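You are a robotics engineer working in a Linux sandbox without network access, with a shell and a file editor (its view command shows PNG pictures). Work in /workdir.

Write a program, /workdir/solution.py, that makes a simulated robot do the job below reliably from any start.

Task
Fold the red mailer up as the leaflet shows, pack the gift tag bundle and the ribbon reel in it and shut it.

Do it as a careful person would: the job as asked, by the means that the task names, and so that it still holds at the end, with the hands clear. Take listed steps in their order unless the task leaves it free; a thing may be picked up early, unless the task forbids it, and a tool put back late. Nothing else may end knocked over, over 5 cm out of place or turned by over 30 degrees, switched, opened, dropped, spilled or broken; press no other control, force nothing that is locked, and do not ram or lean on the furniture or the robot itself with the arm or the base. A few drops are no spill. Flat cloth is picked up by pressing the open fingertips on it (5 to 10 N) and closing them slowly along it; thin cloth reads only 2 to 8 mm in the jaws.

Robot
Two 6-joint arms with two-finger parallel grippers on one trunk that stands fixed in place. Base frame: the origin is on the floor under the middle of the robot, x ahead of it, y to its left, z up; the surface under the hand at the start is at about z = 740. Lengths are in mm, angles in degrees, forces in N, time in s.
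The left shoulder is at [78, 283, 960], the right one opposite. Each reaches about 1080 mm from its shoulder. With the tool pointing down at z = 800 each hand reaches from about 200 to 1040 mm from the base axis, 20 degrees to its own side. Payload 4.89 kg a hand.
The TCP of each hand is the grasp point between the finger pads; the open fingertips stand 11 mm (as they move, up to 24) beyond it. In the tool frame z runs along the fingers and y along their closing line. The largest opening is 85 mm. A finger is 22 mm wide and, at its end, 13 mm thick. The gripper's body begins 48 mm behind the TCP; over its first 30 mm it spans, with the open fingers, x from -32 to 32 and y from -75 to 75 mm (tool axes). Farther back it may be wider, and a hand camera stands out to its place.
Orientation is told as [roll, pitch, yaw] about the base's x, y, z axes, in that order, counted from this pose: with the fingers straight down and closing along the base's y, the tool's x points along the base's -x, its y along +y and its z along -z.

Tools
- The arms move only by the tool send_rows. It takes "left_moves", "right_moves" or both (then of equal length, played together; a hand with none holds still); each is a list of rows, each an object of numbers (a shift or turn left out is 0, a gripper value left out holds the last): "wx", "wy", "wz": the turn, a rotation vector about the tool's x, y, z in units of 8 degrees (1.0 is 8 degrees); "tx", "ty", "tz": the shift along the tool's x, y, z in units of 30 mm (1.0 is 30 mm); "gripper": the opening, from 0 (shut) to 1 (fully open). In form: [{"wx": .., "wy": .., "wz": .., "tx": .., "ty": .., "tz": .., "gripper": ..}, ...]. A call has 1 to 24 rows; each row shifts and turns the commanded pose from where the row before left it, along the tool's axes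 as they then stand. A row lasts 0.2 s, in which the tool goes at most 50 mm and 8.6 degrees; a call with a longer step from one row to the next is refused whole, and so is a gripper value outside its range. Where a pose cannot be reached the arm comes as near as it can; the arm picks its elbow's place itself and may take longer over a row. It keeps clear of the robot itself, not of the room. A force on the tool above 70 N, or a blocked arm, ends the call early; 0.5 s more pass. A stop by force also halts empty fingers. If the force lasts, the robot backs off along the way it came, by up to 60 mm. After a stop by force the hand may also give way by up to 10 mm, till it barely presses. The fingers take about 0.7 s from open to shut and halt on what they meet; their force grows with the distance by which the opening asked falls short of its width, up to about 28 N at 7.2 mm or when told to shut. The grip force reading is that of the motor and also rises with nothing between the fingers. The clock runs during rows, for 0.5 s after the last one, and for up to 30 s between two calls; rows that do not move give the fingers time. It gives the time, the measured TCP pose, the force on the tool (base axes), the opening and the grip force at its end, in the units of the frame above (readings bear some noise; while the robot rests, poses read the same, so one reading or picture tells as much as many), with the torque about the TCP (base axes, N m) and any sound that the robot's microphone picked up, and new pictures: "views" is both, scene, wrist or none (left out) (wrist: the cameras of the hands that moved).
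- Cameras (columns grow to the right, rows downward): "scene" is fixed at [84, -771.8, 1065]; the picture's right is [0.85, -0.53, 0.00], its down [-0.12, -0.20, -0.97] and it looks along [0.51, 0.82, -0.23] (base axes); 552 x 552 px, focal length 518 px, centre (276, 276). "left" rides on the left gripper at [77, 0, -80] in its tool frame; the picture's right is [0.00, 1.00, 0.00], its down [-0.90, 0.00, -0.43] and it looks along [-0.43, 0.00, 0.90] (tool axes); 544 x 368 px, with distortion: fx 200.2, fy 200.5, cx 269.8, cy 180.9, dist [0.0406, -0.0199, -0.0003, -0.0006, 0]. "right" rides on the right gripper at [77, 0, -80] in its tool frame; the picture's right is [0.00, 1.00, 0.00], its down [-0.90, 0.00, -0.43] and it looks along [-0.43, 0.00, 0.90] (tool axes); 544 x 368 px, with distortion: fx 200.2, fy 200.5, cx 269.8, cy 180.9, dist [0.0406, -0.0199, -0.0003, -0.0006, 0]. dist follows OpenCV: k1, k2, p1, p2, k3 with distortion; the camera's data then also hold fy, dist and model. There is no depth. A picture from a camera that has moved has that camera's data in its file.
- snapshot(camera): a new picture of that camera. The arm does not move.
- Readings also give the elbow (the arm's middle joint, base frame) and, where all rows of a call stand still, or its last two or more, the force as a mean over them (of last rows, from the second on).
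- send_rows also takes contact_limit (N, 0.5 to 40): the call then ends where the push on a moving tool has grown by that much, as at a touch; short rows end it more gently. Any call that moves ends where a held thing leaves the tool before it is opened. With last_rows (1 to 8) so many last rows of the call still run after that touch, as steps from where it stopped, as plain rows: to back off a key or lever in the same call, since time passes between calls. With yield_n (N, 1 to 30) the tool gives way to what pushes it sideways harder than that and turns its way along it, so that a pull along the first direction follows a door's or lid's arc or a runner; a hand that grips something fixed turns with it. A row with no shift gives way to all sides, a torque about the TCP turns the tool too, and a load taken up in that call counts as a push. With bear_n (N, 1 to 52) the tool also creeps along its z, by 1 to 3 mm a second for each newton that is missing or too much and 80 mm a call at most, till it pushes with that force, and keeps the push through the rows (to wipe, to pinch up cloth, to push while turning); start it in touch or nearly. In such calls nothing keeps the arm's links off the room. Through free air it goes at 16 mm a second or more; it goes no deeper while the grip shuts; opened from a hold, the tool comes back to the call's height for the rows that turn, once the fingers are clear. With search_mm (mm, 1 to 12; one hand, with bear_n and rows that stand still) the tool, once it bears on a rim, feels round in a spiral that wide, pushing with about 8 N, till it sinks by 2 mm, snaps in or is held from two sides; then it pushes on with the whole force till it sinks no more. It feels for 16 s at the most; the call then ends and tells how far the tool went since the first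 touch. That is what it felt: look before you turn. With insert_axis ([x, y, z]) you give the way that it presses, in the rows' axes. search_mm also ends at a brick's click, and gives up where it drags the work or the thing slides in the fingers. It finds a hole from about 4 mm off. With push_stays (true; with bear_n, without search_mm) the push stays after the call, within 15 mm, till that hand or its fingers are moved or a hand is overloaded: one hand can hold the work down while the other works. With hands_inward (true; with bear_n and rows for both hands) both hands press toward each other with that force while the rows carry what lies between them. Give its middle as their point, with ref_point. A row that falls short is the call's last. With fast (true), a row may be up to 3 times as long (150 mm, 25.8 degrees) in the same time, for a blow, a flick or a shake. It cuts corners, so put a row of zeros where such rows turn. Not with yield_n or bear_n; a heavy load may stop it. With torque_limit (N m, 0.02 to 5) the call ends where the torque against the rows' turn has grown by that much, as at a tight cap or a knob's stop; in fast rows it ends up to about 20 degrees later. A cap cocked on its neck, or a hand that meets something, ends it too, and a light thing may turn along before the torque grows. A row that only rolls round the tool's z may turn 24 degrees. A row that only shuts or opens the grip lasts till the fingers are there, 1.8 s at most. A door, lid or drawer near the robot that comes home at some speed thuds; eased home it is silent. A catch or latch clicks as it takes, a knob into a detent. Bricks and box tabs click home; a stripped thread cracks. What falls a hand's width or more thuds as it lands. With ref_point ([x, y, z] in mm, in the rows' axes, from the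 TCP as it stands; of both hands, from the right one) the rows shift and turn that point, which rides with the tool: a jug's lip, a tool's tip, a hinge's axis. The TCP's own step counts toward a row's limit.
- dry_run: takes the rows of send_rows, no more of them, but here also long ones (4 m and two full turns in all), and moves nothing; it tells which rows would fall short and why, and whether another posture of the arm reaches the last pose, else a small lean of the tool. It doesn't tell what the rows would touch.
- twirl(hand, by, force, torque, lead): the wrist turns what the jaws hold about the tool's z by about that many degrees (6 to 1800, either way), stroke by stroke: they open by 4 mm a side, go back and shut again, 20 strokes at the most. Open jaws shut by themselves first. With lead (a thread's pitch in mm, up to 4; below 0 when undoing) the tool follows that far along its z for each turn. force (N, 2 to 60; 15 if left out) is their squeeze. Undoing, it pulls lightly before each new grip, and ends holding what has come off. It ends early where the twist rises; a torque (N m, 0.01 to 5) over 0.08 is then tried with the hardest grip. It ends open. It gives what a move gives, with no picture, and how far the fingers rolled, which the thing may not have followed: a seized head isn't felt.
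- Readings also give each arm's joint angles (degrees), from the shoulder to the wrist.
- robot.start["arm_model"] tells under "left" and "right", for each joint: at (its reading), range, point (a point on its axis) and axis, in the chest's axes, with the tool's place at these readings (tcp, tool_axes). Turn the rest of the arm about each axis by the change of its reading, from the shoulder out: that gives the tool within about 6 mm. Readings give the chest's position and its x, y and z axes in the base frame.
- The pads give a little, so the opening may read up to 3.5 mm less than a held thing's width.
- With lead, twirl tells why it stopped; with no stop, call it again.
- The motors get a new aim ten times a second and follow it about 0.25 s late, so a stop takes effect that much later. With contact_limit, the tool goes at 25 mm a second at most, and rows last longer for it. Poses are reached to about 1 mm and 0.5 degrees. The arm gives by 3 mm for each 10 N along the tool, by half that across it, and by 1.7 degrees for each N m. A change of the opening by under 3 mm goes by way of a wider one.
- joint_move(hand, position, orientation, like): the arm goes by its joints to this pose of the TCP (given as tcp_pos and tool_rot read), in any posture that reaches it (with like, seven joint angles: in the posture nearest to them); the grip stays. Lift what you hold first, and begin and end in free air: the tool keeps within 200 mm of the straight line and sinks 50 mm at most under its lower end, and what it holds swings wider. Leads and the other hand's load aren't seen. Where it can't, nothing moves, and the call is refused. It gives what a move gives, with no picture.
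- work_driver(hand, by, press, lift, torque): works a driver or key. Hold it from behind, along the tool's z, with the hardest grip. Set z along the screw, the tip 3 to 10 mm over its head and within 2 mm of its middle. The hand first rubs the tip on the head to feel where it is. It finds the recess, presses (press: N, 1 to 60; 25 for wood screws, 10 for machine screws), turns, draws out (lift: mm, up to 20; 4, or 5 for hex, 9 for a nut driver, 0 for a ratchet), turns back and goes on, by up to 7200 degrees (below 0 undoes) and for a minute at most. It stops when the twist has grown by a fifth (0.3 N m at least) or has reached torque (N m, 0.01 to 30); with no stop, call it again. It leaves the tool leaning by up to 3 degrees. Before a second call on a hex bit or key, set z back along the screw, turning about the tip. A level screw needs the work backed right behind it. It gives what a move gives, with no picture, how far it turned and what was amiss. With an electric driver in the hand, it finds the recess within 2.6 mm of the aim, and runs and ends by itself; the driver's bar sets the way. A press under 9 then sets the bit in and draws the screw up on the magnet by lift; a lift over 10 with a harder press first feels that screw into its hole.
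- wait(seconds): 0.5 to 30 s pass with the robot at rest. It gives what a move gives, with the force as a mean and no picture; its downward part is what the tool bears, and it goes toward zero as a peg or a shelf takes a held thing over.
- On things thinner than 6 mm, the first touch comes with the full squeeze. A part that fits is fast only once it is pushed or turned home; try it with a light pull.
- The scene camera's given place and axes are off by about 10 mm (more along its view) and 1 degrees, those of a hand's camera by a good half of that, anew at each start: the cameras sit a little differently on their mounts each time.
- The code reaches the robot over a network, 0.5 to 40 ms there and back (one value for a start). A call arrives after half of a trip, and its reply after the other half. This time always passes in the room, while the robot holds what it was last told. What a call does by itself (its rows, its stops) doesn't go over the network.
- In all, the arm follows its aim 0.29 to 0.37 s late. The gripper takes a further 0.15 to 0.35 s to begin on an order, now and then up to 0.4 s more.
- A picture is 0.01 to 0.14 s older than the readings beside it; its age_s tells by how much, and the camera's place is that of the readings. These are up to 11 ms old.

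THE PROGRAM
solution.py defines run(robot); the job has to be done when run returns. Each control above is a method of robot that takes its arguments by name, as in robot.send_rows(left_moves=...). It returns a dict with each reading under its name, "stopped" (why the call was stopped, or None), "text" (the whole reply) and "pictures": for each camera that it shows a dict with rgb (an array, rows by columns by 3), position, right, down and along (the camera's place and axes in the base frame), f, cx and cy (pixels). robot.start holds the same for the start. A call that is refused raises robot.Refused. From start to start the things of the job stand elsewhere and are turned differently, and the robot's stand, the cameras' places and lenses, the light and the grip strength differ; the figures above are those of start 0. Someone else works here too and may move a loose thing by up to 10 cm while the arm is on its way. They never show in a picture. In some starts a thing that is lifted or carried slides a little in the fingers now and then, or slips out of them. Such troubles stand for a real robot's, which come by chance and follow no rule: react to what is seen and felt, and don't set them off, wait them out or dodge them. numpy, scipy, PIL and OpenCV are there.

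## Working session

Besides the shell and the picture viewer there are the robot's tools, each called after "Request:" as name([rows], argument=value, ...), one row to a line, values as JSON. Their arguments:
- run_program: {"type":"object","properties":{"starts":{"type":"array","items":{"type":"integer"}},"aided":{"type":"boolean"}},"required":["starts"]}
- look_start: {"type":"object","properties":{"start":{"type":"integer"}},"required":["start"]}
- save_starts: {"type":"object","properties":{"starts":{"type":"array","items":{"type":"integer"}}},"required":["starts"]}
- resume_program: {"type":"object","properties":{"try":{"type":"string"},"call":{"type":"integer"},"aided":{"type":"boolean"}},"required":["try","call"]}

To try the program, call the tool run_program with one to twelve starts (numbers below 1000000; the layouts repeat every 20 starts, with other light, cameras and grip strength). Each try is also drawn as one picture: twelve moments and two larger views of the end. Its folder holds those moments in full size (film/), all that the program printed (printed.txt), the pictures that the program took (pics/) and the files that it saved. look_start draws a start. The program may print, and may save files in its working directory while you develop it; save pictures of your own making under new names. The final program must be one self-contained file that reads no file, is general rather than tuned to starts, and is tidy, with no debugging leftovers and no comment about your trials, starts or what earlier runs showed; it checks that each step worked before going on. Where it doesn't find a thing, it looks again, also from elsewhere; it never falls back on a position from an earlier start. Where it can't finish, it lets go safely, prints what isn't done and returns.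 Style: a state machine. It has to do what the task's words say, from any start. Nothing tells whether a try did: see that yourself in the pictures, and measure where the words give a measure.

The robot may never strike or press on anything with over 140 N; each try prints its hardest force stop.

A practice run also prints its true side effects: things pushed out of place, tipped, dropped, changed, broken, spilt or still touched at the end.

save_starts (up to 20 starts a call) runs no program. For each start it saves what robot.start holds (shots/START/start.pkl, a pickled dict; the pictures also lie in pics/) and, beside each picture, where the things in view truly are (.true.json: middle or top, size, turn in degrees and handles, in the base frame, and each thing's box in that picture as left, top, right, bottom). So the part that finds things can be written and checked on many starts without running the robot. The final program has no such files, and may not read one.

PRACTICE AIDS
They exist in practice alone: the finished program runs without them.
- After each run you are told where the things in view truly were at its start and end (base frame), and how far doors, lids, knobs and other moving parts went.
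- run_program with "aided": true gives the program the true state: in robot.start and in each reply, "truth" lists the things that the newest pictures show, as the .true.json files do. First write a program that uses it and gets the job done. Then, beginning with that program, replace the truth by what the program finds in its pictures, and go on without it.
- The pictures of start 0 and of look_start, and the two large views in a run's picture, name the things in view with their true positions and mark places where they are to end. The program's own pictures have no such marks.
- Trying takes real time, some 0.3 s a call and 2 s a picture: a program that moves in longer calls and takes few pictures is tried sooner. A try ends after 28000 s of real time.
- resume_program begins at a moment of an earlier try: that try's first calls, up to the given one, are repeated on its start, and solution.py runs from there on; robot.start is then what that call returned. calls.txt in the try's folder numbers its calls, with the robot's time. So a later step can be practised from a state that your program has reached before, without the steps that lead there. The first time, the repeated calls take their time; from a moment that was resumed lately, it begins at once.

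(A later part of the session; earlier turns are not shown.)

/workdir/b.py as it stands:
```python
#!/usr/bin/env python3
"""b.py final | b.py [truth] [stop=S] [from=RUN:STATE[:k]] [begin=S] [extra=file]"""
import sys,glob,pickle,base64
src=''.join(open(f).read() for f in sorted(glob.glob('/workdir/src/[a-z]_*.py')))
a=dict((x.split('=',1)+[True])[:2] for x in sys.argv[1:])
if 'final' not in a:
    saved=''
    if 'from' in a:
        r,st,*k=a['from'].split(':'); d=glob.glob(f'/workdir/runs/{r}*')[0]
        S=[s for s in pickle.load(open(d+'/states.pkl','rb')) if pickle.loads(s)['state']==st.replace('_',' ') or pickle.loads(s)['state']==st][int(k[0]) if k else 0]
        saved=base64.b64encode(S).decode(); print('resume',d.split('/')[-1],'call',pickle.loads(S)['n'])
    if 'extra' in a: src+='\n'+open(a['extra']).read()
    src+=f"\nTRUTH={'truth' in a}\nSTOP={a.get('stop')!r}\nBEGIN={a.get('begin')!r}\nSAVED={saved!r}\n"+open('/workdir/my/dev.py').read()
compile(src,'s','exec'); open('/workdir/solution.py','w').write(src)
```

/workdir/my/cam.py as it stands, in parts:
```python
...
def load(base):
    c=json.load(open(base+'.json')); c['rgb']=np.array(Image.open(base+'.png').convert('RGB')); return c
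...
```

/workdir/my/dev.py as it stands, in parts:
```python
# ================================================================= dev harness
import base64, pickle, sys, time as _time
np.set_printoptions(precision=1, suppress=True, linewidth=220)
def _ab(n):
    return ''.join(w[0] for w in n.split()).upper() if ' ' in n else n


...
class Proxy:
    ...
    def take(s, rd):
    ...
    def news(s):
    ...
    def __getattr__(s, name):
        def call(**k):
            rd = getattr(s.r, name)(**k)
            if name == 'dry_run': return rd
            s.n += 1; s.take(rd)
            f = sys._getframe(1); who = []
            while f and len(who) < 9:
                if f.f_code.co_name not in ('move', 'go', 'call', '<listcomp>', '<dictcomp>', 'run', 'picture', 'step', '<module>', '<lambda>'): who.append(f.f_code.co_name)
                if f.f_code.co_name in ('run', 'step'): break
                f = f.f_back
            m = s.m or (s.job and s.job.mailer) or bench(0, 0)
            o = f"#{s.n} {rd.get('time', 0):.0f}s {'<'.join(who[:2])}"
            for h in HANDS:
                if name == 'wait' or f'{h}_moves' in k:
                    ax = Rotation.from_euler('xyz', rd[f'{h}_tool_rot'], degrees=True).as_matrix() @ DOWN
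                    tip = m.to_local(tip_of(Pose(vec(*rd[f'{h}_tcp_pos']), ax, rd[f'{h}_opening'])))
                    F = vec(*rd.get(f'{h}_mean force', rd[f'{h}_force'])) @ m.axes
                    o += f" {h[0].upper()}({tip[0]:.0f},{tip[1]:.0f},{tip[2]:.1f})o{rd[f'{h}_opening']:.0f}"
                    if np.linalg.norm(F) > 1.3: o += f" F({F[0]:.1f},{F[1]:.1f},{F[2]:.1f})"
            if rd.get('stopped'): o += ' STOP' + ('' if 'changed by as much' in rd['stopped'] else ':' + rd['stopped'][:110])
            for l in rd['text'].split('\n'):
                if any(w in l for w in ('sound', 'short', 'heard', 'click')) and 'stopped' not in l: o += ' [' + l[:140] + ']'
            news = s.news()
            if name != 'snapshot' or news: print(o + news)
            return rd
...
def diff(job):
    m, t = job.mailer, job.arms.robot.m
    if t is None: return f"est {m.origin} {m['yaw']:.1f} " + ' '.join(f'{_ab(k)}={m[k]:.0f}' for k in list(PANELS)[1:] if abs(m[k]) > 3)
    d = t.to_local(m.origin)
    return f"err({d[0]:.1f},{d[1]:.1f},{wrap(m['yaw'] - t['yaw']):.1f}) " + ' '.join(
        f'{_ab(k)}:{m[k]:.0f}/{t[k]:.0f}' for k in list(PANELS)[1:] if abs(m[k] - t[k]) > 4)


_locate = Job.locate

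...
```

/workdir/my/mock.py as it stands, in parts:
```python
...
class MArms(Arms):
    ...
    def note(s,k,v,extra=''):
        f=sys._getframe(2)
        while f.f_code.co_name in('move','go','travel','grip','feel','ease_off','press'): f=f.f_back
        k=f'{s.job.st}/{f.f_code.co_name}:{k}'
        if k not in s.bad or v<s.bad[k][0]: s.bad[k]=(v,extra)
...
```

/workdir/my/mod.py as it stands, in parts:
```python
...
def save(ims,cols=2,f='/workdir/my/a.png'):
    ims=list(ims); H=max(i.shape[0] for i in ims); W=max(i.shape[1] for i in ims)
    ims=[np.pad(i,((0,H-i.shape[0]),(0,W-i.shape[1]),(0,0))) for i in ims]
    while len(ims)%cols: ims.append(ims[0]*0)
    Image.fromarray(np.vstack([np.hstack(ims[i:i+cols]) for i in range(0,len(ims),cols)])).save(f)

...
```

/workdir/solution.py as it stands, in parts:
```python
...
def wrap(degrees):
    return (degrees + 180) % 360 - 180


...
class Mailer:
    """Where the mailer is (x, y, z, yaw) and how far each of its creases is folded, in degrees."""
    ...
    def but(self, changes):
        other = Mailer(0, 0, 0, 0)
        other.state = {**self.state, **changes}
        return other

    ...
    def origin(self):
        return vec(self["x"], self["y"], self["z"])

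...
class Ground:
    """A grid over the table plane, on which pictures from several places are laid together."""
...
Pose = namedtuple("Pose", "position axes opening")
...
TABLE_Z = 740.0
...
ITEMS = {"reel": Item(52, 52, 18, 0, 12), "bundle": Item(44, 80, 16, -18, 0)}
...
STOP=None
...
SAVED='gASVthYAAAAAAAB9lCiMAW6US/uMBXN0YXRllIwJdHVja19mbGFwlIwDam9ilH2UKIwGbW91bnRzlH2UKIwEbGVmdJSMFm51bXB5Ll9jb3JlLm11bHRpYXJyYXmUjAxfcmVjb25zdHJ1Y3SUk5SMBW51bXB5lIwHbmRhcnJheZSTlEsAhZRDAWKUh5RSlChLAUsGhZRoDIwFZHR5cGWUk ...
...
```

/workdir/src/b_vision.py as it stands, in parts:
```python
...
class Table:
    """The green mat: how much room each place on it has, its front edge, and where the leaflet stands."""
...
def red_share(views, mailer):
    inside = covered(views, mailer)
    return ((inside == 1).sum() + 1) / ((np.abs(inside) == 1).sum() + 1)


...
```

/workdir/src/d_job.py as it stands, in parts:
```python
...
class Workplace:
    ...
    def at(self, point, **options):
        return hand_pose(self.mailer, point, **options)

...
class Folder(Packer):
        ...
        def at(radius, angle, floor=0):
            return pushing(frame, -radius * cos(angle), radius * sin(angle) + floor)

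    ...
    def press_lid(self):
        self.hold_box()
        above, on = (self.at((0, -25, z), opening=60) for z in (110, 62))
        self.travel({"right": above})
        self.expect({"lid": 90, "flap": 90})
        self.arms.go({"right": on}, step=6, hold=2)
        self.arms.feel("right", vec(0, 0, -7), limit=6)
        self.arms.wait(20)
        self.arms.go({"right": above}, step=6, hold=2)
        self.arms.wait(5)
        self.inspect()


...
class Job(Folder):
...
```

```bash
cd /workdir && python3 - <<'E'
s=open('src/d_job.py').read()
s=s.replace("self.at((0, -25, z), opening=60) for z in (110, 62)","self.at((10, -25, z), opening=36) for z in (110, 62)")
open('src/d_job.py','w').write(s)
s=open('my/dev.py').read()
s=s.replace("import base64, pickle, sys, time as _time","import base64, pickle, sys, zlib, builtins, traceback, time as _time\n_LINES = []\n\n\ndef note(*a): _LINES.append(' '.join(map(str, a)))\n\n\ndef print(*a): note('!!', *a); builtins.print(str(a[0])[:150])\n")
s=s.replace("if name != 'snapshot' or news: print(o + news)","if name != 'snapshot' or news: note(o + news)")
s=s.replace("'step', '<module>', '<lambda>')","'step', 'step_', '<module>', '<lambda>', '<genexpr>')").replace("in ('run', 'step'): break","in ('run', 'step_'): break")
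a=s.index("_locate = Job.locate")
s=s[:a]+'''_locate, _step, _run, _init, _find_item = Job.locate, Job.step, run, Job.__init__, find_item
LOG, STATES, P = [], [], []


def locate(self, views, creases=()):
    p, before, r = self.arms.robot, self.mailer, None
    try:
        r = _locate(self, views, creases)
        return r
    finally:
        note(f'   locate #{p.n} moved {r and round(r, 1)} share {red_share(views, self.mailer):.2f}', diff(self))
        LOG.append(dict(n=p.n, before=before.state, after=self.mailer.state, truth=p.m and p.m.state, mounts=dict(self.mounts), creases=list(creases),
                        views=[(v.hand, dict(v.picture)) for v in views]))


def find_item(views, name, *a):
    f, t = _find_item(views, name, *a), P[0].T.get(ITEMS[name].title)
    note(f'   find {name}', f and f.origin[:2], f and round(f['yaw']), 'err', f and t and (f.origin - t['centre'])[:2], f and t and name == 'bundle' and round(wrap(2 * (f['yaw'] - t['yaw'] + 90)) / 2))
    return f


def pack_job(job):
    t = job.table
    return dict(mounts=job.mounts, mailer=job.mailer and job.mailer.state, items={k: v and v.state for k, v in job.items.items()},
                table=t and (t.edge, t.back, np.minimum(t.room, 250).astype(np.uint8)),
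                rest={k: v for k, v in job.__dict__.items() if k not in ('arms', 'mounts', 'mailer', 'items', 'table')})


def init(self, p):
    _init(self, p); p.job = self
    if SAVED:
        sv = pickle.loads(zlib.decompress(base64.b64decode(SAVED))); d = sv['job']; M = lambda s: s and Mailer(0, 0, 0, 0).but(s)
        self.__dict__.update(d['rest'], mounts=d['mounts'], mailer=M(d['mailer']), items={k: M(v) for k, v in d['items'].items()})
        if d['table']:
            t = self.table = Table.__new__(Table); t.edge, t.back, t.room = d['table']; t.room = t.room.astype(float); t.ground = Ground(*WHOLE_TABLE, 4, TABLE_Z)
        self.arms.aim = {h: Pose(*v) for h, v in sv['aim'].items()}; self.arms.pressing = sv['pressing']
        p.n = sv['n']; p.ang = {**sv['ang'], **p.ang}; p.T = {**sv['T'], **p.T}; p.take(p.start); p.news()


class Halt(Exception): pass


def step_(job, *state):
    p = job.arms.robot
    STATES.append((' '.join(state), p.n, zlib.compress(pickle.dumps(dict(n=p.n, job=pack_job(job), aim={h: tuple(v) for h, v in job.arms.aim.items()},
                                                               pressing=set(job.arms.pressing), ang=dict(p.ang), T=dict(p.T))))))
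    note(f'== {" ".join(state)} at call {p.n}')
    if state[0] == STOP: raise Halt
    _step(job, *state)
    if state[0] == 'survey': note('   table', job.table.edge, job.table.back, diff(job), job.mounts)


Job.locate, Job.step, Job.__init__ = locate, step_, init


def run(robot):
    p = Proxy(robot); P[:] = [p]
    for x in (_LINES, LOG, STATES): x.clear()
    try:
        HOOK(p) if 'HOOK' in globals() else None
        _run(p)
    except Halt:
        pass
    except Exception:
        print(traceback.format_exc()[-150:]); note(traceback.format_exc())
    pickle.dump(STATES, open('states.pkl', 'wb'))
    pickle.dump(LOG, open('log.pkl', 'wb'))
    if p.m: note('TRUE', ' '.join(f'{_ab(k)}={v:.0f}' for k, v in p.ang.items() if abs(v) > 1))
    open('log.txt', 'w').write('\\n'.join(_LINES) + '\\n')
'''
open('my/dev.py','w').write(s)
open('b.py','w').write('''#!/usr/bin/env python3
"""b.py final | b.py [stop=S] [from=RUN_startN:CALL] [extra=file]"""
import sys,glob,pickle,base64
src=''.join(open(f).read() for f in sorted(glob.glob('/workdir/src/[a-z]_*.py')))
a=dict((x.split('=',1)+[True])[:2] for x in sys.argv[1:])
if 'final' not in a:
    saved=''
    if 'from' in a:
        r,n=a['from'].split(':'); d=glob.glob(f'/workdir/runs/{r}*')[0]
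        S=[s for s in pickle.load(open(d+'/states.pkl','rb')) if s[1]==int(n)][0]
        saved=base64.b64encode(S[2]).decode(); print('resume',d.split('/')[-1],S[:2])
    if 'extra' in a: src+='\\n'+open(a['extra']).read()
    src+=f"\\nSTOP={a.get('stop')!r}\\nSAVED={saved!r}\\n"+open('/workdir/my/dev.py').read()
compile(src,'s','exec'); open('/workdir/solution.py','w').write(src)
''')
open('L','w').write('''#!/bin/bash
# L RUN_startN [first call] [last call]: print part of the log
d=$(ls -d runs/${1}* | tail -1); awk -v a=${2:-0} -v b=${3:-99999} '{if (match($0,/^#[0-9]+/)) n=substr($0,2,RLENGTH-1)+0} n>=a && n<=b' $d/log.txt | cut -c1-200
''')
open('S','w').write('''#!/bin/bash
# S RUN: one short summary for each start
for d in runs/${1}*; do echo "--- $d"; grep -E '^(==|!!|TRUE)' $d/log.txt | sed -E 's/^== (.*) at call /\\1@/; s/ (l|r)(eft|ight)@/_\\1@/' | tr '\\n' ' ' | cut -c1-${2:-900}; echo; done
''')
E
chmod +x S; ./b.py
```

```text
(no output)
```

Request:
run_program(starts=[40,48], aided=true)

```text
start 40: the program ran to its end; ended at 640 s after 192 calls; force stops 0; side effects: none; picture: runs/041_start40/film.png
truly, at the start (base frame, mm): red mailer middle [680.0, 227.0, 742.0], turned -99.0 degrees; gift tag bundle middle [520.0, 401.0, 748.0], turned 109.0 degrees; red mailer inside top [684.0, 227.0, 743.0], turned -99.0 degrees; ribbon reel middle [642.0, -355.0, 749.0], turned 62.0 degrees; red mailer left front ear middle [618.0, 338.0, 742.0], turned to -0.0 degrees (shut 90.0, open 0.0); red mailer left inner wall middle [706.0, 396.0, 742.0], turned to -0.0 degrees (shut 90.0, open 0.0); red mailer left wall top middle [701.0, 366.0, 742.0], turned to -0.0 degrees (shut 90.0, open 0.0); red mailer left outer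 wall middle [697.0, 335.0, 742.0], turned to -0.0 degrees (shut 90.0, open 0.0); red mailer front wall middle [602.0, 239.0, 741.0], turned to 0.0 degrees (shut 90.0, open 0.0); red mailer left back ear middle [772.0, 315.0, 743.0], turned to 0.0 degrees (shut 90.0, open 0.0); red mailer right inner wall middle [654.0, 59.0, 742.0], turned to -0.0 degrees (shut 90.0, open 0.0); red mailer back wall middle [759.0, 215.0, 742.0], turned to 0.1 degrees (shut 90.0, open 0.0); red mailer right wall top middle [659.0, 89.0, 742.0], turned to -0.0 degrees (shut 90.0, open 0.0); red mailer left lid wing middle [851.0, 296.0, 743.0], turned to -0.0 degrees (shut 90.0, open 0.0); red mailer right front ear middle [588.0, 140.0, 741.0], turned to 0.1 degrees (shut 90.0, open 0.0); red mailer right outer wall middle [663.0, 119.0, 742.0], turned to -0.0 degrees (shut 90.0, open 0.0)
truly, at the end (base frame, mm): red mailer middle [534.0, 4.0, 746.0], turned -87.0 degrees; gift tag bundle middle [501.0, 429.0, 748.0], turned -179.0 degrees; red mailer inside top [538.0, 4.0, 746.0], turned -87.0 degrees; ribbon reel middle [642.0, -355.0, 749.0], turned 62.0 degrees; red mailer right front ear middle [490.0, -99.0, 777.0], turned to -0.9 degrees (shut 90.0, open 0.0); red mailer right wall top middle [542.0, -136.0, 746.0], turned to 0.0 degrees (shut 90.0, open 0.0); red mailer right outer wall middle [540.0, -105.0, 746.0], turned to 0.2 degrees (shut 90.0, open 0.0); red mailer right inner wall middle [544.0, -166.0, 746.0], turned to -0.0 degrees (shut 90.0, open 0.0); red mailer left back ear middle [605.0, 109.0, 742.0], turned to 0.0 degrees (shut 90.0, open 0.0); red mailer front wall middle [484.0, 1.0, 778.0], turned to 87.3 degrees (shut 90.0, open 0.0); red mailer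 left lid wing middle [687.0, 107.0, 743.0], turned to 0.0 degrees (shut 90.0, open 0.0); red mailer left front ear middle [478.0, 101.0, 777.0], turned to -0.9 degrees (shut 90.0, open 0.0); red mailer left outer wall middle [527.0, 113.0, 746.0], turned to -0.4 degrees (shut 90.0, open 0.0); red mailer left wall top middle [525.0, 144.0, 746.0], turned to -0.6 degrees (shut 90.0, open 0.0); red mailer right back ear middle [617.0, -92.0, 742.0], turned to 0.9 degrees (shut 90.0, open 0.0); red mailer left inner wall middle [524.0, 174.0, 745.0], turned to 0.6 degrees (shut 90.0, open 0.0)
truly, parts that move: red mailer left front ear turns from 90 (shut) to 0 (open) degrees: -0 at the start, -13.4 to -0 on the way, -0.9 at the end; red mailer left inner wall turns from 90 (shut) to 0 (open) degrees: -0 at the start, -0 to 1.3 on the way, 0.6 at the end; red mailer left wall top turns from 90 (shut) to 0 (open) degrees: -0 at the start, -1.2 to -0 on the way, -0.6 at the end; red mailer left outer wall turns from 90 (shut) to 0 (open) degrees: -0 at the start, -0.9 to 0.7 on the way, -0.4 at the end; red mailer front wall turns from 90 (shut) to 0 (open) degrees: 0 at the start, 0 to 146.2 on the way, 87.3 at the end; red mailer left back ear turns from 90 (shut) to 0 (open) degrees: 0 at the start, 0 to 0.1 on the way, 0 at the end; red mailer right inner wall turns from 90 (shut) to 0 (open) degrees: -0 at the start, -0 to -0 on the way, -0 at the end; red mailer back wall turns from 90 (shut) to 0 (open) degrees: 0.1 at the start, -0.1 to 55.6 on the way, 6 at the end
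Not done: fold_back and the steps after it.

start 48: the program ran to its end; ended at 768 s after 380 calls; force stops 1, the hardest at 78 N; side effects: none; picture: runs/041_start48/film.png
truly, at the start (base frame, mm): red mailer middle [459.0, -51.0, 741.0], turned -72.0 degrees; gift tag bundle middle [400.0, 186.0, 748.0], turned -179.0 degrees; red mailer inside top [463.0, -49.0, 742.0], turned -72.0 degrees; ribbon reel middle [448.0, -265.0, 749.0], turned 156.0 degrees; red mailer left lid wing middle [582.0, 87.0, 741.0], turned to 0.0 degrees (shut 90.0, open 0.0); red mailer left back ear middle [503.0, 69.0, 741.0], turned to 0.0 degrees (shut 90.0, open 0.0); red mailer right inner wall middle [511.0, -213.0, 741.0], turned to -0.0 degrees (shut 90.0, open 0.0); red mailer right wall top middle [502.0, -184.0, 741.0], turned to -0.0 degrees (shut 90.0, open 0.0); red mailer left wall top middle [417.0, 83.0, 741.0], turned to -0.0 degrees (shut 90.0, open 0.0); red mailer left inner wall middle [408.0, 112.0, 741.0], turned to -0.0 degrees (shut 90.0, open 0.0); red mailer left outer wall middle [426.0, 54.0, 741.0], turned to -0.0 degrees (shut 90.0, open 0.0); red mailer lid middle [610.0, -3.0, 741.0], turned to -0.0 degrees (shut 90.0, open 0.0); red mailer right back ear middle [564.0, -123.0, 741.0], turned to 0.0 degrees (shut 90.0, open 0.0); red mailer right outer wall middle [493.0, -155.0, 741.0], turned to -0.0 degrees (shut 90.0, open 0.0); red mailer back wall middle [535.0, -26.0, 741.0], turned to -0.0 degrees (shut 90.0, open 0.0); red mailer tuck flap middle [681.0, 20.0, 741.0], turned to -0.0 degrees (shut 90.0, open 0.0)
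truly, at the end (base frame, mm): red mailer middle [388.0, 50.0, 741.0], turned -82.0 degrees; gift tag bundle middle [399.0, 295.0, 748.0], turned 177.0 degrees; red mailer inside top [392.0, 50.0, 742.0], turned -82.0 degrees; ribbon reel middle [410.0, 5.0, 768.0], turned -172.0 degrees; red mailer tuck flap middle [458.0, 59.0, 922.0], turned to 0.2 degrees (shut 90.0, open 0.0); red mailer left lid wing middle [437.0, 151.0, 848.0], turned to 0.6 degrees (shut 90.0, open 0.0); red mailer right lid wing middle [454.0, -33.0, 849.0], turned to 27.2 degrees (shut 90.0, open 0.0); red mailer lid middle [450.0, 58.0, 847.0], turned to -0.1 degrees (shut 90.0, open 0.0); red mailer right wall top middle [399.0, -28.0, 798.0], turned to 90.0 degrees (shut 90.0, open 0.0); red mailer left wall top middle [377.0, 128.0, 798.0], turned to 88.1 degrees (shut 90.0, open 0.0); red mailer right outer wall middle [399.0, -31.0, 770.0], turned to 89.5 degrees (shut 90.0, open 0.0); red mailer right front ear middle [369.0, -32.0, 769.0], turned to 89.4 degrees (shut 90.0, open 0.0); red mailer right inner wall middle [399.0, -26.0, 770.0], turned to 89.3 degrees (shut 90.0, open 0.0); red mailer right back ear middle [431.0, -24.0, 770.0], turned to 89.4 degrees (shut 90.0, open 0.0); red mailer left back ear middle [409.0, 132.0, 770.0], turned to 89.4 degrees (shut 90.0, open 0.0); red mailer left inner wall middle [378.0, 125.0, 770.0], turned to 91.2 degrees (shut 90.0, open 0.0)
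truly, parts that move: red mailer left lid wing turns from 90 (shut) to 0 (open) degrees: 0 at the start, 0 to 0.9 on the way, 0.6 at the end; red mailer left back ear turns from 90 (shut) to 0 (open) degrees: 0 at the start, -14.9 to 151.5 on the way, 89.4 at the end; red mailer right inner wall turns from 90 (shut) to 0 (open) degrees: -0 at the start, -0 to 155.9 on the way, 89.3 at the end; red mailer right wall top turns from 90 (shut) to 0 (open) degrees: -0 at the start, -0 to 90 on the way, 90 at the end; red mailer left wall top turns from 90 (shut) to 0 (open) degrees: -0 at the start, -1.1 to 89.4 on the way, 88.1 at the end; red mailer left inner wall turns from 90 (shut) to 0 (open) degrees: -0 at the start, -0 to 155.9 on the way, 91.2 at the end; red mailer left outer wall turns from 90 (shut) to 0 (open) degrees: -0 at the start, -0.1 to 90.5 on the way, 89.5 at the end; red mailer lid turns from 90 (shut) to 0 (open) degrees: -0 at the start, -0.3 to 8.8 on the way, -0.1 at the end
pack reel: the arm was stopped: stopped in row 6 (right hand): the force on the tool passed its limit at 78 N (the readings are from after the stop); 
seek reel: the ribbon reel was not found
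seek reel: the ribbon reel was not found
seek reel: the ribbon reel was not found
seek reel: the mailer does not look as it should
seek reel: the ribbon reel was not found
Not done: seek reel and the steps after it.
```

```bash
cd /workdir; ./S 041; ./L 041_start40 0 85
```

```text
--- runs/041_start40
survey@0 clear_away bundle@12 fold_front@26 place@43 raise_wing@57 fold_back@72 fold_back@96 fold_back@120 fold_back@144 fold_back@168 !! Not done: fold_back and the steps after it. TRUE front=87 RW=52 flap=-67 

--- runs/041_start48
survey@0 clear_away reel@12 clear_away bundle@26 fold_front@40 place@56 raise_wing@68 fold_back@82 fold_ears_r@106 fold_ears_l@125 roll_side_r@144 roll_side_l@189 pack reel@228 !! pack reel: the arm was stopped: stopped in row 6 (right hand): the force on the tool passed its limit at 78 N (the readings are from after the stop); the commanded pose is now the measured one recover@238 seek reel@251 !! seek reel: the ribbon reel was not found recover@269 seek reel@278 !! seek reel: the ribbon reel was not found recover@296 seek reel@305 !! seek reel: the ribbon reel was not found recover@323 seek reel@332 !! seek reel: the mailer does not look as it should recover@344 seek reel@353 !! seek reel: the ribbon reel was not found recover@371 !! Not done: seek reel and the steps after it. TRUE LBE=89 RI=89 RT=90 LT=88 LI=91 LO=90 RBE=89 RO=90 back=83 RFE=89 front=86 RW=27 LFE=89 

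== survey at call 0
#1 3s travel<overview L(67,-182,330.7)o85 R(441,-122,329.6)o85 M[680, 227, 742, -99, 0] BUN[520, 401, 748, 109, 0] REEL[642, -355, 749, 62, 0]
#4 5s travel<overview L(65,-51,328.1)o85 R(400,2,330.3)o85
#7 10s survey L(-121,16,160.5)o85 R(129,56,160.0)o85
#10 13s survey L(-105,9,160.9)o85 R(114,45,161.0)o85
   find reel [ 642. -358.] -90 err [ 0. -3.] False
   find bundle [519. 398.] -162 err [-1. -3.] -1
   table 442.0 868.0 err(0.1,0.4,0.3)  {'left': array([ 3.6,  5.8,  6.2, -0. ,  0.1,  0.2]), 'right': array([ 0.6, -1. , 10.6, -0. ,  0.1, -0.3])}
== clear_away bundle at call 12
#13 22s travel<stand_aside R(576,-68,179.5)o85
#14 25s travel<sight L(-98,-163,111.1)o85
   find bundle [521.5 400.5] -162 err [ 1.5 -0.5] -1
#16 28s pick<clear_away L(-162,-192,41.7)o70
   find bundle [520.5 402.5] -162 err [0.5 1.5] -1
#18 30s pick<clear_away L(-163,-193,9.1)o70
#19 32s grip<pick L(-163,-193,3.3)o44
#20 35s travel<set_down L(-166,-227,36.3)o44 BUN[500, 427, 781, -179, 1]
#21 37s set_down<clear_away L(-168,-227,18.1)o44 BUN[501, 429, 763, -180, 0]
#22 39s feel<set_down L(-168,-227,3.6)o44 STOP BUN[501, 429, 748, -180, 0]
#23 41s set_down<clear_away L(-168,-227,4.7)o50
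#24 43s set_down<clear_away L(-168,-227,84.4)o50
#25 44s travel<sight L(-177,-159,110.6)o85
   find bundle [501.  430.5] -90 err [0.  1.5] -1
== fold_front at call 26
#27 50s travel<fold_front L(-20,-125,44.1)o0 R(28,36,10.2)o0
#28 52s press<fold_front R(28,36,6.2)o0 F(4.1,-5.4,21.7)
   locate #30 moved 0.7 share 1.00 err(-0.4,0.0,0.4) 
#31 54s pry<raise_panel L(-19,-126,21.9)o0
#32 58s feel<pry L(-19,-125,-0.5)o0 F(-0.1,0.9,2.5) STOP
#33 59s pry<raise_panel L(-19,-119,0.0)o0 F(-0.5,-2.2,-0.0)
#34 61s pry<raise_panel L(-19,-119,-0.4)o0 F(-0.7,-6.1,0.5)
#35 62s pry<raise_panel L(-18,-124,0.4)o0
#36 65s pry<raise_panel L(-18,-123,16.2)o0 front=11 M[682, 228, 741, -99, 0]
#37 70s raise_panel<fold_front L(-19,-32,23.7)o0 F(0.2,-6.3,2.5) LFE=-8 front=143 RFE=-8
#38 82s wait<fold_front L(-19,-31,23.5)o0 F(-0.6,-4.5,2.5) R(28,36,6.3)o0 F(1.4,-1.5,29.2) LFE=-13 RFE=-13
#39 84s fold_front L(-19,-90,44.9)o0 LFE=-0 front=86 RFE=-0
#40 86s ease_off<travel R(30,35,10.4)o0
#41 91s travel<inspect L(-133,67,129.2)o85 R(124,18,130.0)o85
   locate #43 moved 3.6 share 0.99 err(0.9,-0.1,-0.3) 
== place at call 43
#44 96s travel<stand_aside R(577,-73,179.3)o85
#45 101s travel<pinch L(-14,-42,96.8)o40
#46 103s travel<pinch L(1,-56,76.9)o40
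   locate #48 moved 1.7 share 1.00 err(-0.6,0.6,-0.3) 
#49 106s pinch<place L(1,-53,25.9)o40
#50 107s grip<shut_on_card L(0,-53,24.3)o2
#51 112s place L(1,-53,25.7)o2 M[521, 2, 742, -89, 0]
#52 114s grip<let_go L(1,-53,27.3)o40
#53 115s let_go<place L(1,-57,76.7)o40
#54 120s travel<inspect L(-103,77,127.6)o85 R(150,-2,135.7)o85
#55 122s travel<inspect L(-116,93,130.6)o85 R(127,-0,130.1)o85
   locate #57 moved 2.6 share 1.00 err(0.8,0.3,-0.2) 
== raise_wing at call 57
#58 126s travel<raise_wing L(1,165,8.2)o0 R(139,167,44.6)o0
#59 128s press<raise_wing L(2,165,3.7)o0 F(-2.0,-6.1,20.9) flap=4
   locate #61 moved 0.3 share 1.00 err(0.8,0.6,-0.3) flap:0/4
#62 131s pry<raise_panel R(139,168,22.5)o0
#63 134s feel<pry R(139,167,-0.4)o0 STOP
#64 136s pry<raise_panel R(133,168,1.0)o0 F(2.2,0.7,0.2)
#65 137s pry<raise_panel R(133,168,0.7)o0 F(7.0,-0.6,0.6)
#66 138s pry<raise_panel R(137,168,0.1)o0
#67 142s pry<raise_panel R(138,168,14.9)o0 RW=12
#68 146s raise_panel<raise_wing R(141,167,8.0)o0 RW=27
#69 148s ease_off<travel L(-0,164,9.5)o0 flap=-2
#70 152s travel<inspect L(-117,91,129.7)o85 R(126,-2,130.3)o85
   locate #72 moved 1.4 share 1.00 err(0.4,0.4,-0.5) 
== fold_back at call 72
#73 155s travel<fold_back L(-159,1,7.8)o60
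#74 157s press<fold_back L(-159,2,3.7)o62 F(-1.3,-2.6,21.8)
#75 160s travel<lift_lid R(123,162,62.5)o46
   locate #77 moved 0.5 share 1.00 err(0.1,-0.0,-0.4) 
#78 163s lift_lid<fold_back R(93,163,27.2)o46
#79 165s grip<shut_on_card R(92,162,25.7)o2 RW=52
#80 170s lift_lid<fold_back R(90,97,107.6)o2 F(-1.3,1.4,0.6) back=53 lid=2 flap=-90
#81 172s lift_lid<fold_back R(91,124,91.6)o2 F(1.2,-2.3,-0.3) back=37 flap=-67
#82 174s grip<lift_lid R(90,124,92.8)o30 RW=34
#83 177s lift_lid<fold_back R(153,157,31.3)o0 back=32 RW=27
#84 183s fold_back R(69,35,74.7)o0 back=0 M[524, 5, 741, -88, 0]
#85 185s fold_back R(68,-7,45.0)o0
```

```bash
cd /workdir && ./L 041_start40 85 100 | cut -c1-150; ls runs/041_start40/film; python3 - <<'E'
exec(open('/workdir/my/mod.py').read())
import pickle
L=pickle.load(open('runs/041_start40/log.pkl','rb'))
ims=[]
for l in L:
    if l['n'] in (43,57,96): ims+=[p['rgb'] for h,p in l['views']]
save(ims,3)
E
```

```text
#85 185s fold_back R(68,-7,45.0)o0
#86 210s wait<fold_back L(-158,2,3.6)o62 F(-8.2,-4.9,30.4) R(68,-7,45.1)o0
#87 214s fold_back R(167,87,67.7)o0 RW=44
#88 218s travel<fold_back R(14,-99,36.0)o0
#89 221s fold_back R(17,-33,23.6)o0 F(1.2,-5.2,1.8) LFE=-3 front=143 RFE=-3
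#90 241s wait<fold_back L(-158,1,3.2)o62 F(-5.5,-3.3,29.8) R(17,-33,23.4)o0 F(0.3,-3.1,1.7) LFE=-6 RFE=-7 M[526, 5, 741, -88, 0]
#91 243s fold_back R(15,-91,45.4)o0 LFE=-1 front=86 RFE=-1
#92 244s ease_off<travel L(-158,-1,10.0)o60 STOP:stopped in row 5 (left hand): the held thing left the tool; the commanded pose is now the measured on
#93 245s ease_off<travel L(-158,0,14.3)o61 back=6 M[526, 5, 746, -88, 6]
#94 250s travel<inspect L(-114,90,244.9)o85 R(127,-8,244.5)o85 back=1
   locate #96 moved 6.2 share 1.00 err(0.9,-0.3,0.1) flap:0/-67
== fold_back at call 96
#97 254s travel<fold_back L(-160,-0,7.6)o60 back=3 lid=-0 M[526, 5, 743, -88, 2]
#98 256s press<fold_back L(-160,0,3.6)o62 F(-0.7,-2.8,22.1) back=1 M[526, 5, 741, -88, 0]
#99 259s travel<lift_lid R(120,164,62.5)o46 flap=-1
   locate #101 moved 1.2 share 1.00 err(0.2,0.7,0.1) 
00_0s.png
01_28s.png
02_50s.png
03_91s.png
04_120s.png
05_146s.png
06_185s.png
07_254s.png
08_340s.png
09_437s.png
10_535s.png
11_640s.png
```

View /workdir/my/a.png

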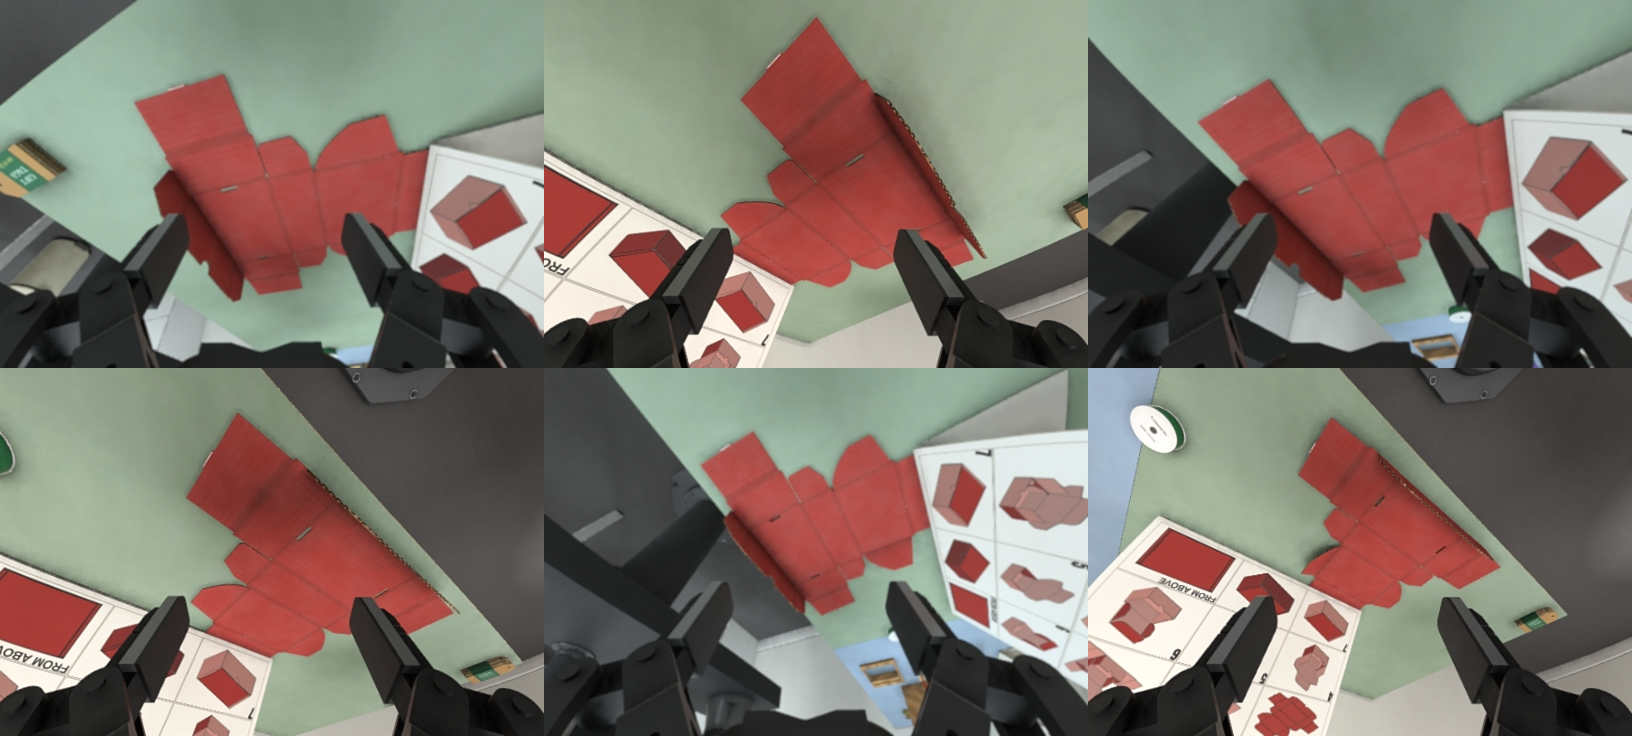

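```bash
cd /workdir && python3 - <<'E'
exec(open('/workdir/my/mod.py').read())
d='runs/041_start40/film/'
save([np.array(Image.open(d+f).convert('RGB').resize((400,400))) for f in ('00_0s.png','03_91s.png','04_120s.png','06_185s.png')],4)
E
```

```text
(no output)
```

View /workdir/my/a.png

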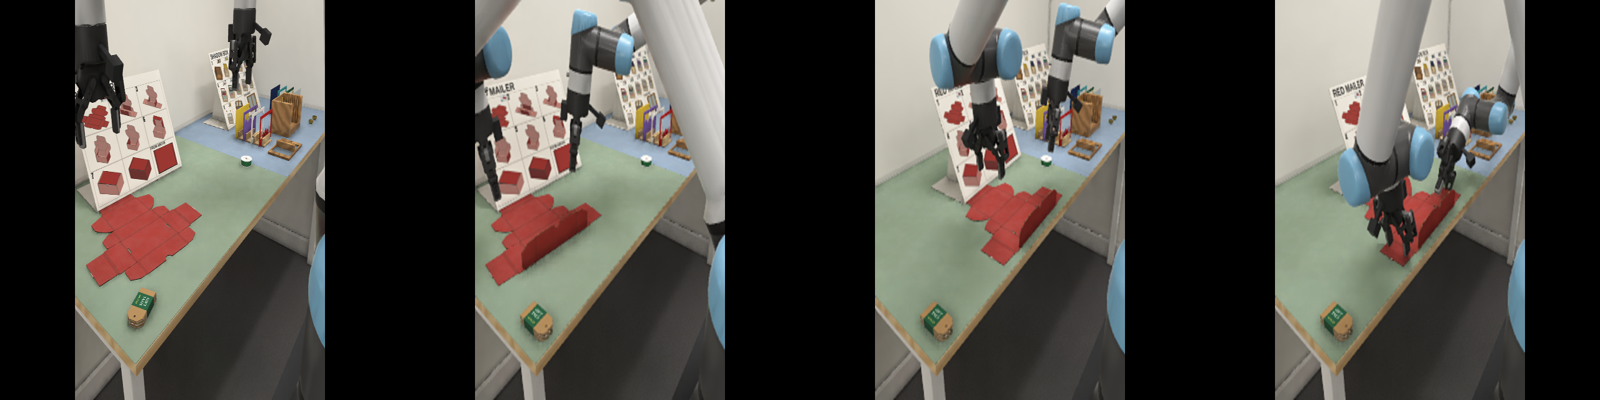

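```bash
cd /workdir && ./L 041_start48 228 239 | cut -c1-170; grep locate runs/041_start48/log.txt | head -19 | cut -c4-120
```

```text
#229 537s travel<stand_aside L(-331,-20,180.6)o85
#230 540s travel<sight R(293,108,109.0)o85
   find reel [ 440.5 -294. ] -90 err [-1.5  2. ] False
#232 542s pick<pack R(294,55,47.2)o78
   find reel [ 441. -295.] -90 err [-1.  1.] False
#234 544s pick<pack R(294,56,13.8)o78
#235 546s grip<pick R(294,58,6.8)o52
   locate #236 moved 2.1 share 0.90 err(-0.8,-0.2,-0.5) back:74/84 LFE:95/89 RBE:94/89
#237 549s travel<set_down R(55,11,86.0)o52 RW=27 M[387, 49, 741, -82, 0] REEL[408, -4, 828, 155, 0]
#238 551s set_down<pack R(56,13,58.3)o53 F(-0.5,-0.2,4.7) STOP:stopped in row 6 (right hand): the force on the tool passed its limit at 78 N (the readings are from after 
!! pack reel: the arm was stopped: stopped in row 6 (right hand): the force on the tool passed its limit at 78 N (the readings are from after the stop); the commanded pos
== recover at call 238
#239 552s feel<withdraw R(56,13,58.7)o53 F(0.1,0.3,2.7) STOP
locate #44 moved 0.5 share 0.99 err(-0.3,0.2,-0.4) 
locate #56 moved 5.7 share 1.00 err(0.4,-0.0,0.0) 
locate #60 moved 1.7 share 1.00 err(-1.2,0.2,0.1) 
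locate #68 moved 2.8 share 1.00 err(-0.2,0.2,-0.2) 
locate #72 moved 0.8 share 1.00 err(-0.8,0.6,-0.3) 
locate #82 moved 0.6 share 1.00 err(-0.4,0.3,-0.2) 
locate #87 moved 0.5 share 1.00 err(-0.7,0.0,-0.1) 
locate #106 moved 1.1 share 1.00 err(-0.1,-0.1,-0.1) 
locate #109 moved 1.1 share 0.99 err(-0.4,0.7,-0.3) 
locate #125 moved 0.9 share 1.00 err(-0.6,-0.1,-0.1) RFE:91/95 RBE:94/86
locate #128 moved 0.6 share 1.00 err(-0.1,-0.1,-0.2) RFE:91/95 RBE:94/86
locate #144 moved 2.7 share 1.00 err(-0.4,-0.7,-0.3) RFE:91/95 RBE:94/86
locate #147 moved 0.7 share 1.00 err(-0.8,-0.2,-0.5) RFE:91/95 RBE:94/86
locate #152 moved 1.5 share 1.00 err(0.0,0.6,-0.6) RFE:91/95 RBE:94/86
locate #189 moved 9.9 share 0.92 err(-0.5,-0.8,-0.1) back:74/84 RBE:94/89 RT:55/88 RI:85/92
locate #192 moved 1.0 share 0.97 err(0.4,-0.7,-0.0) back:74/84 RBE:94/89
locate #197 moved 1.3 share 0.99 err(0.1,-0.2,-0.7) back:74/84 RBE:94/89
locate #228 moved 1.4 share 0.90 err(0.2,-1.2,0.0) back:74/83 LFE:95/89 LT:95/88 RBE:94/89
locate #236 moved 2.1 share 0.90 err(-0.8,-0.2,-0.5) back:74/84 LFE:95/89 RBE:94/89
```

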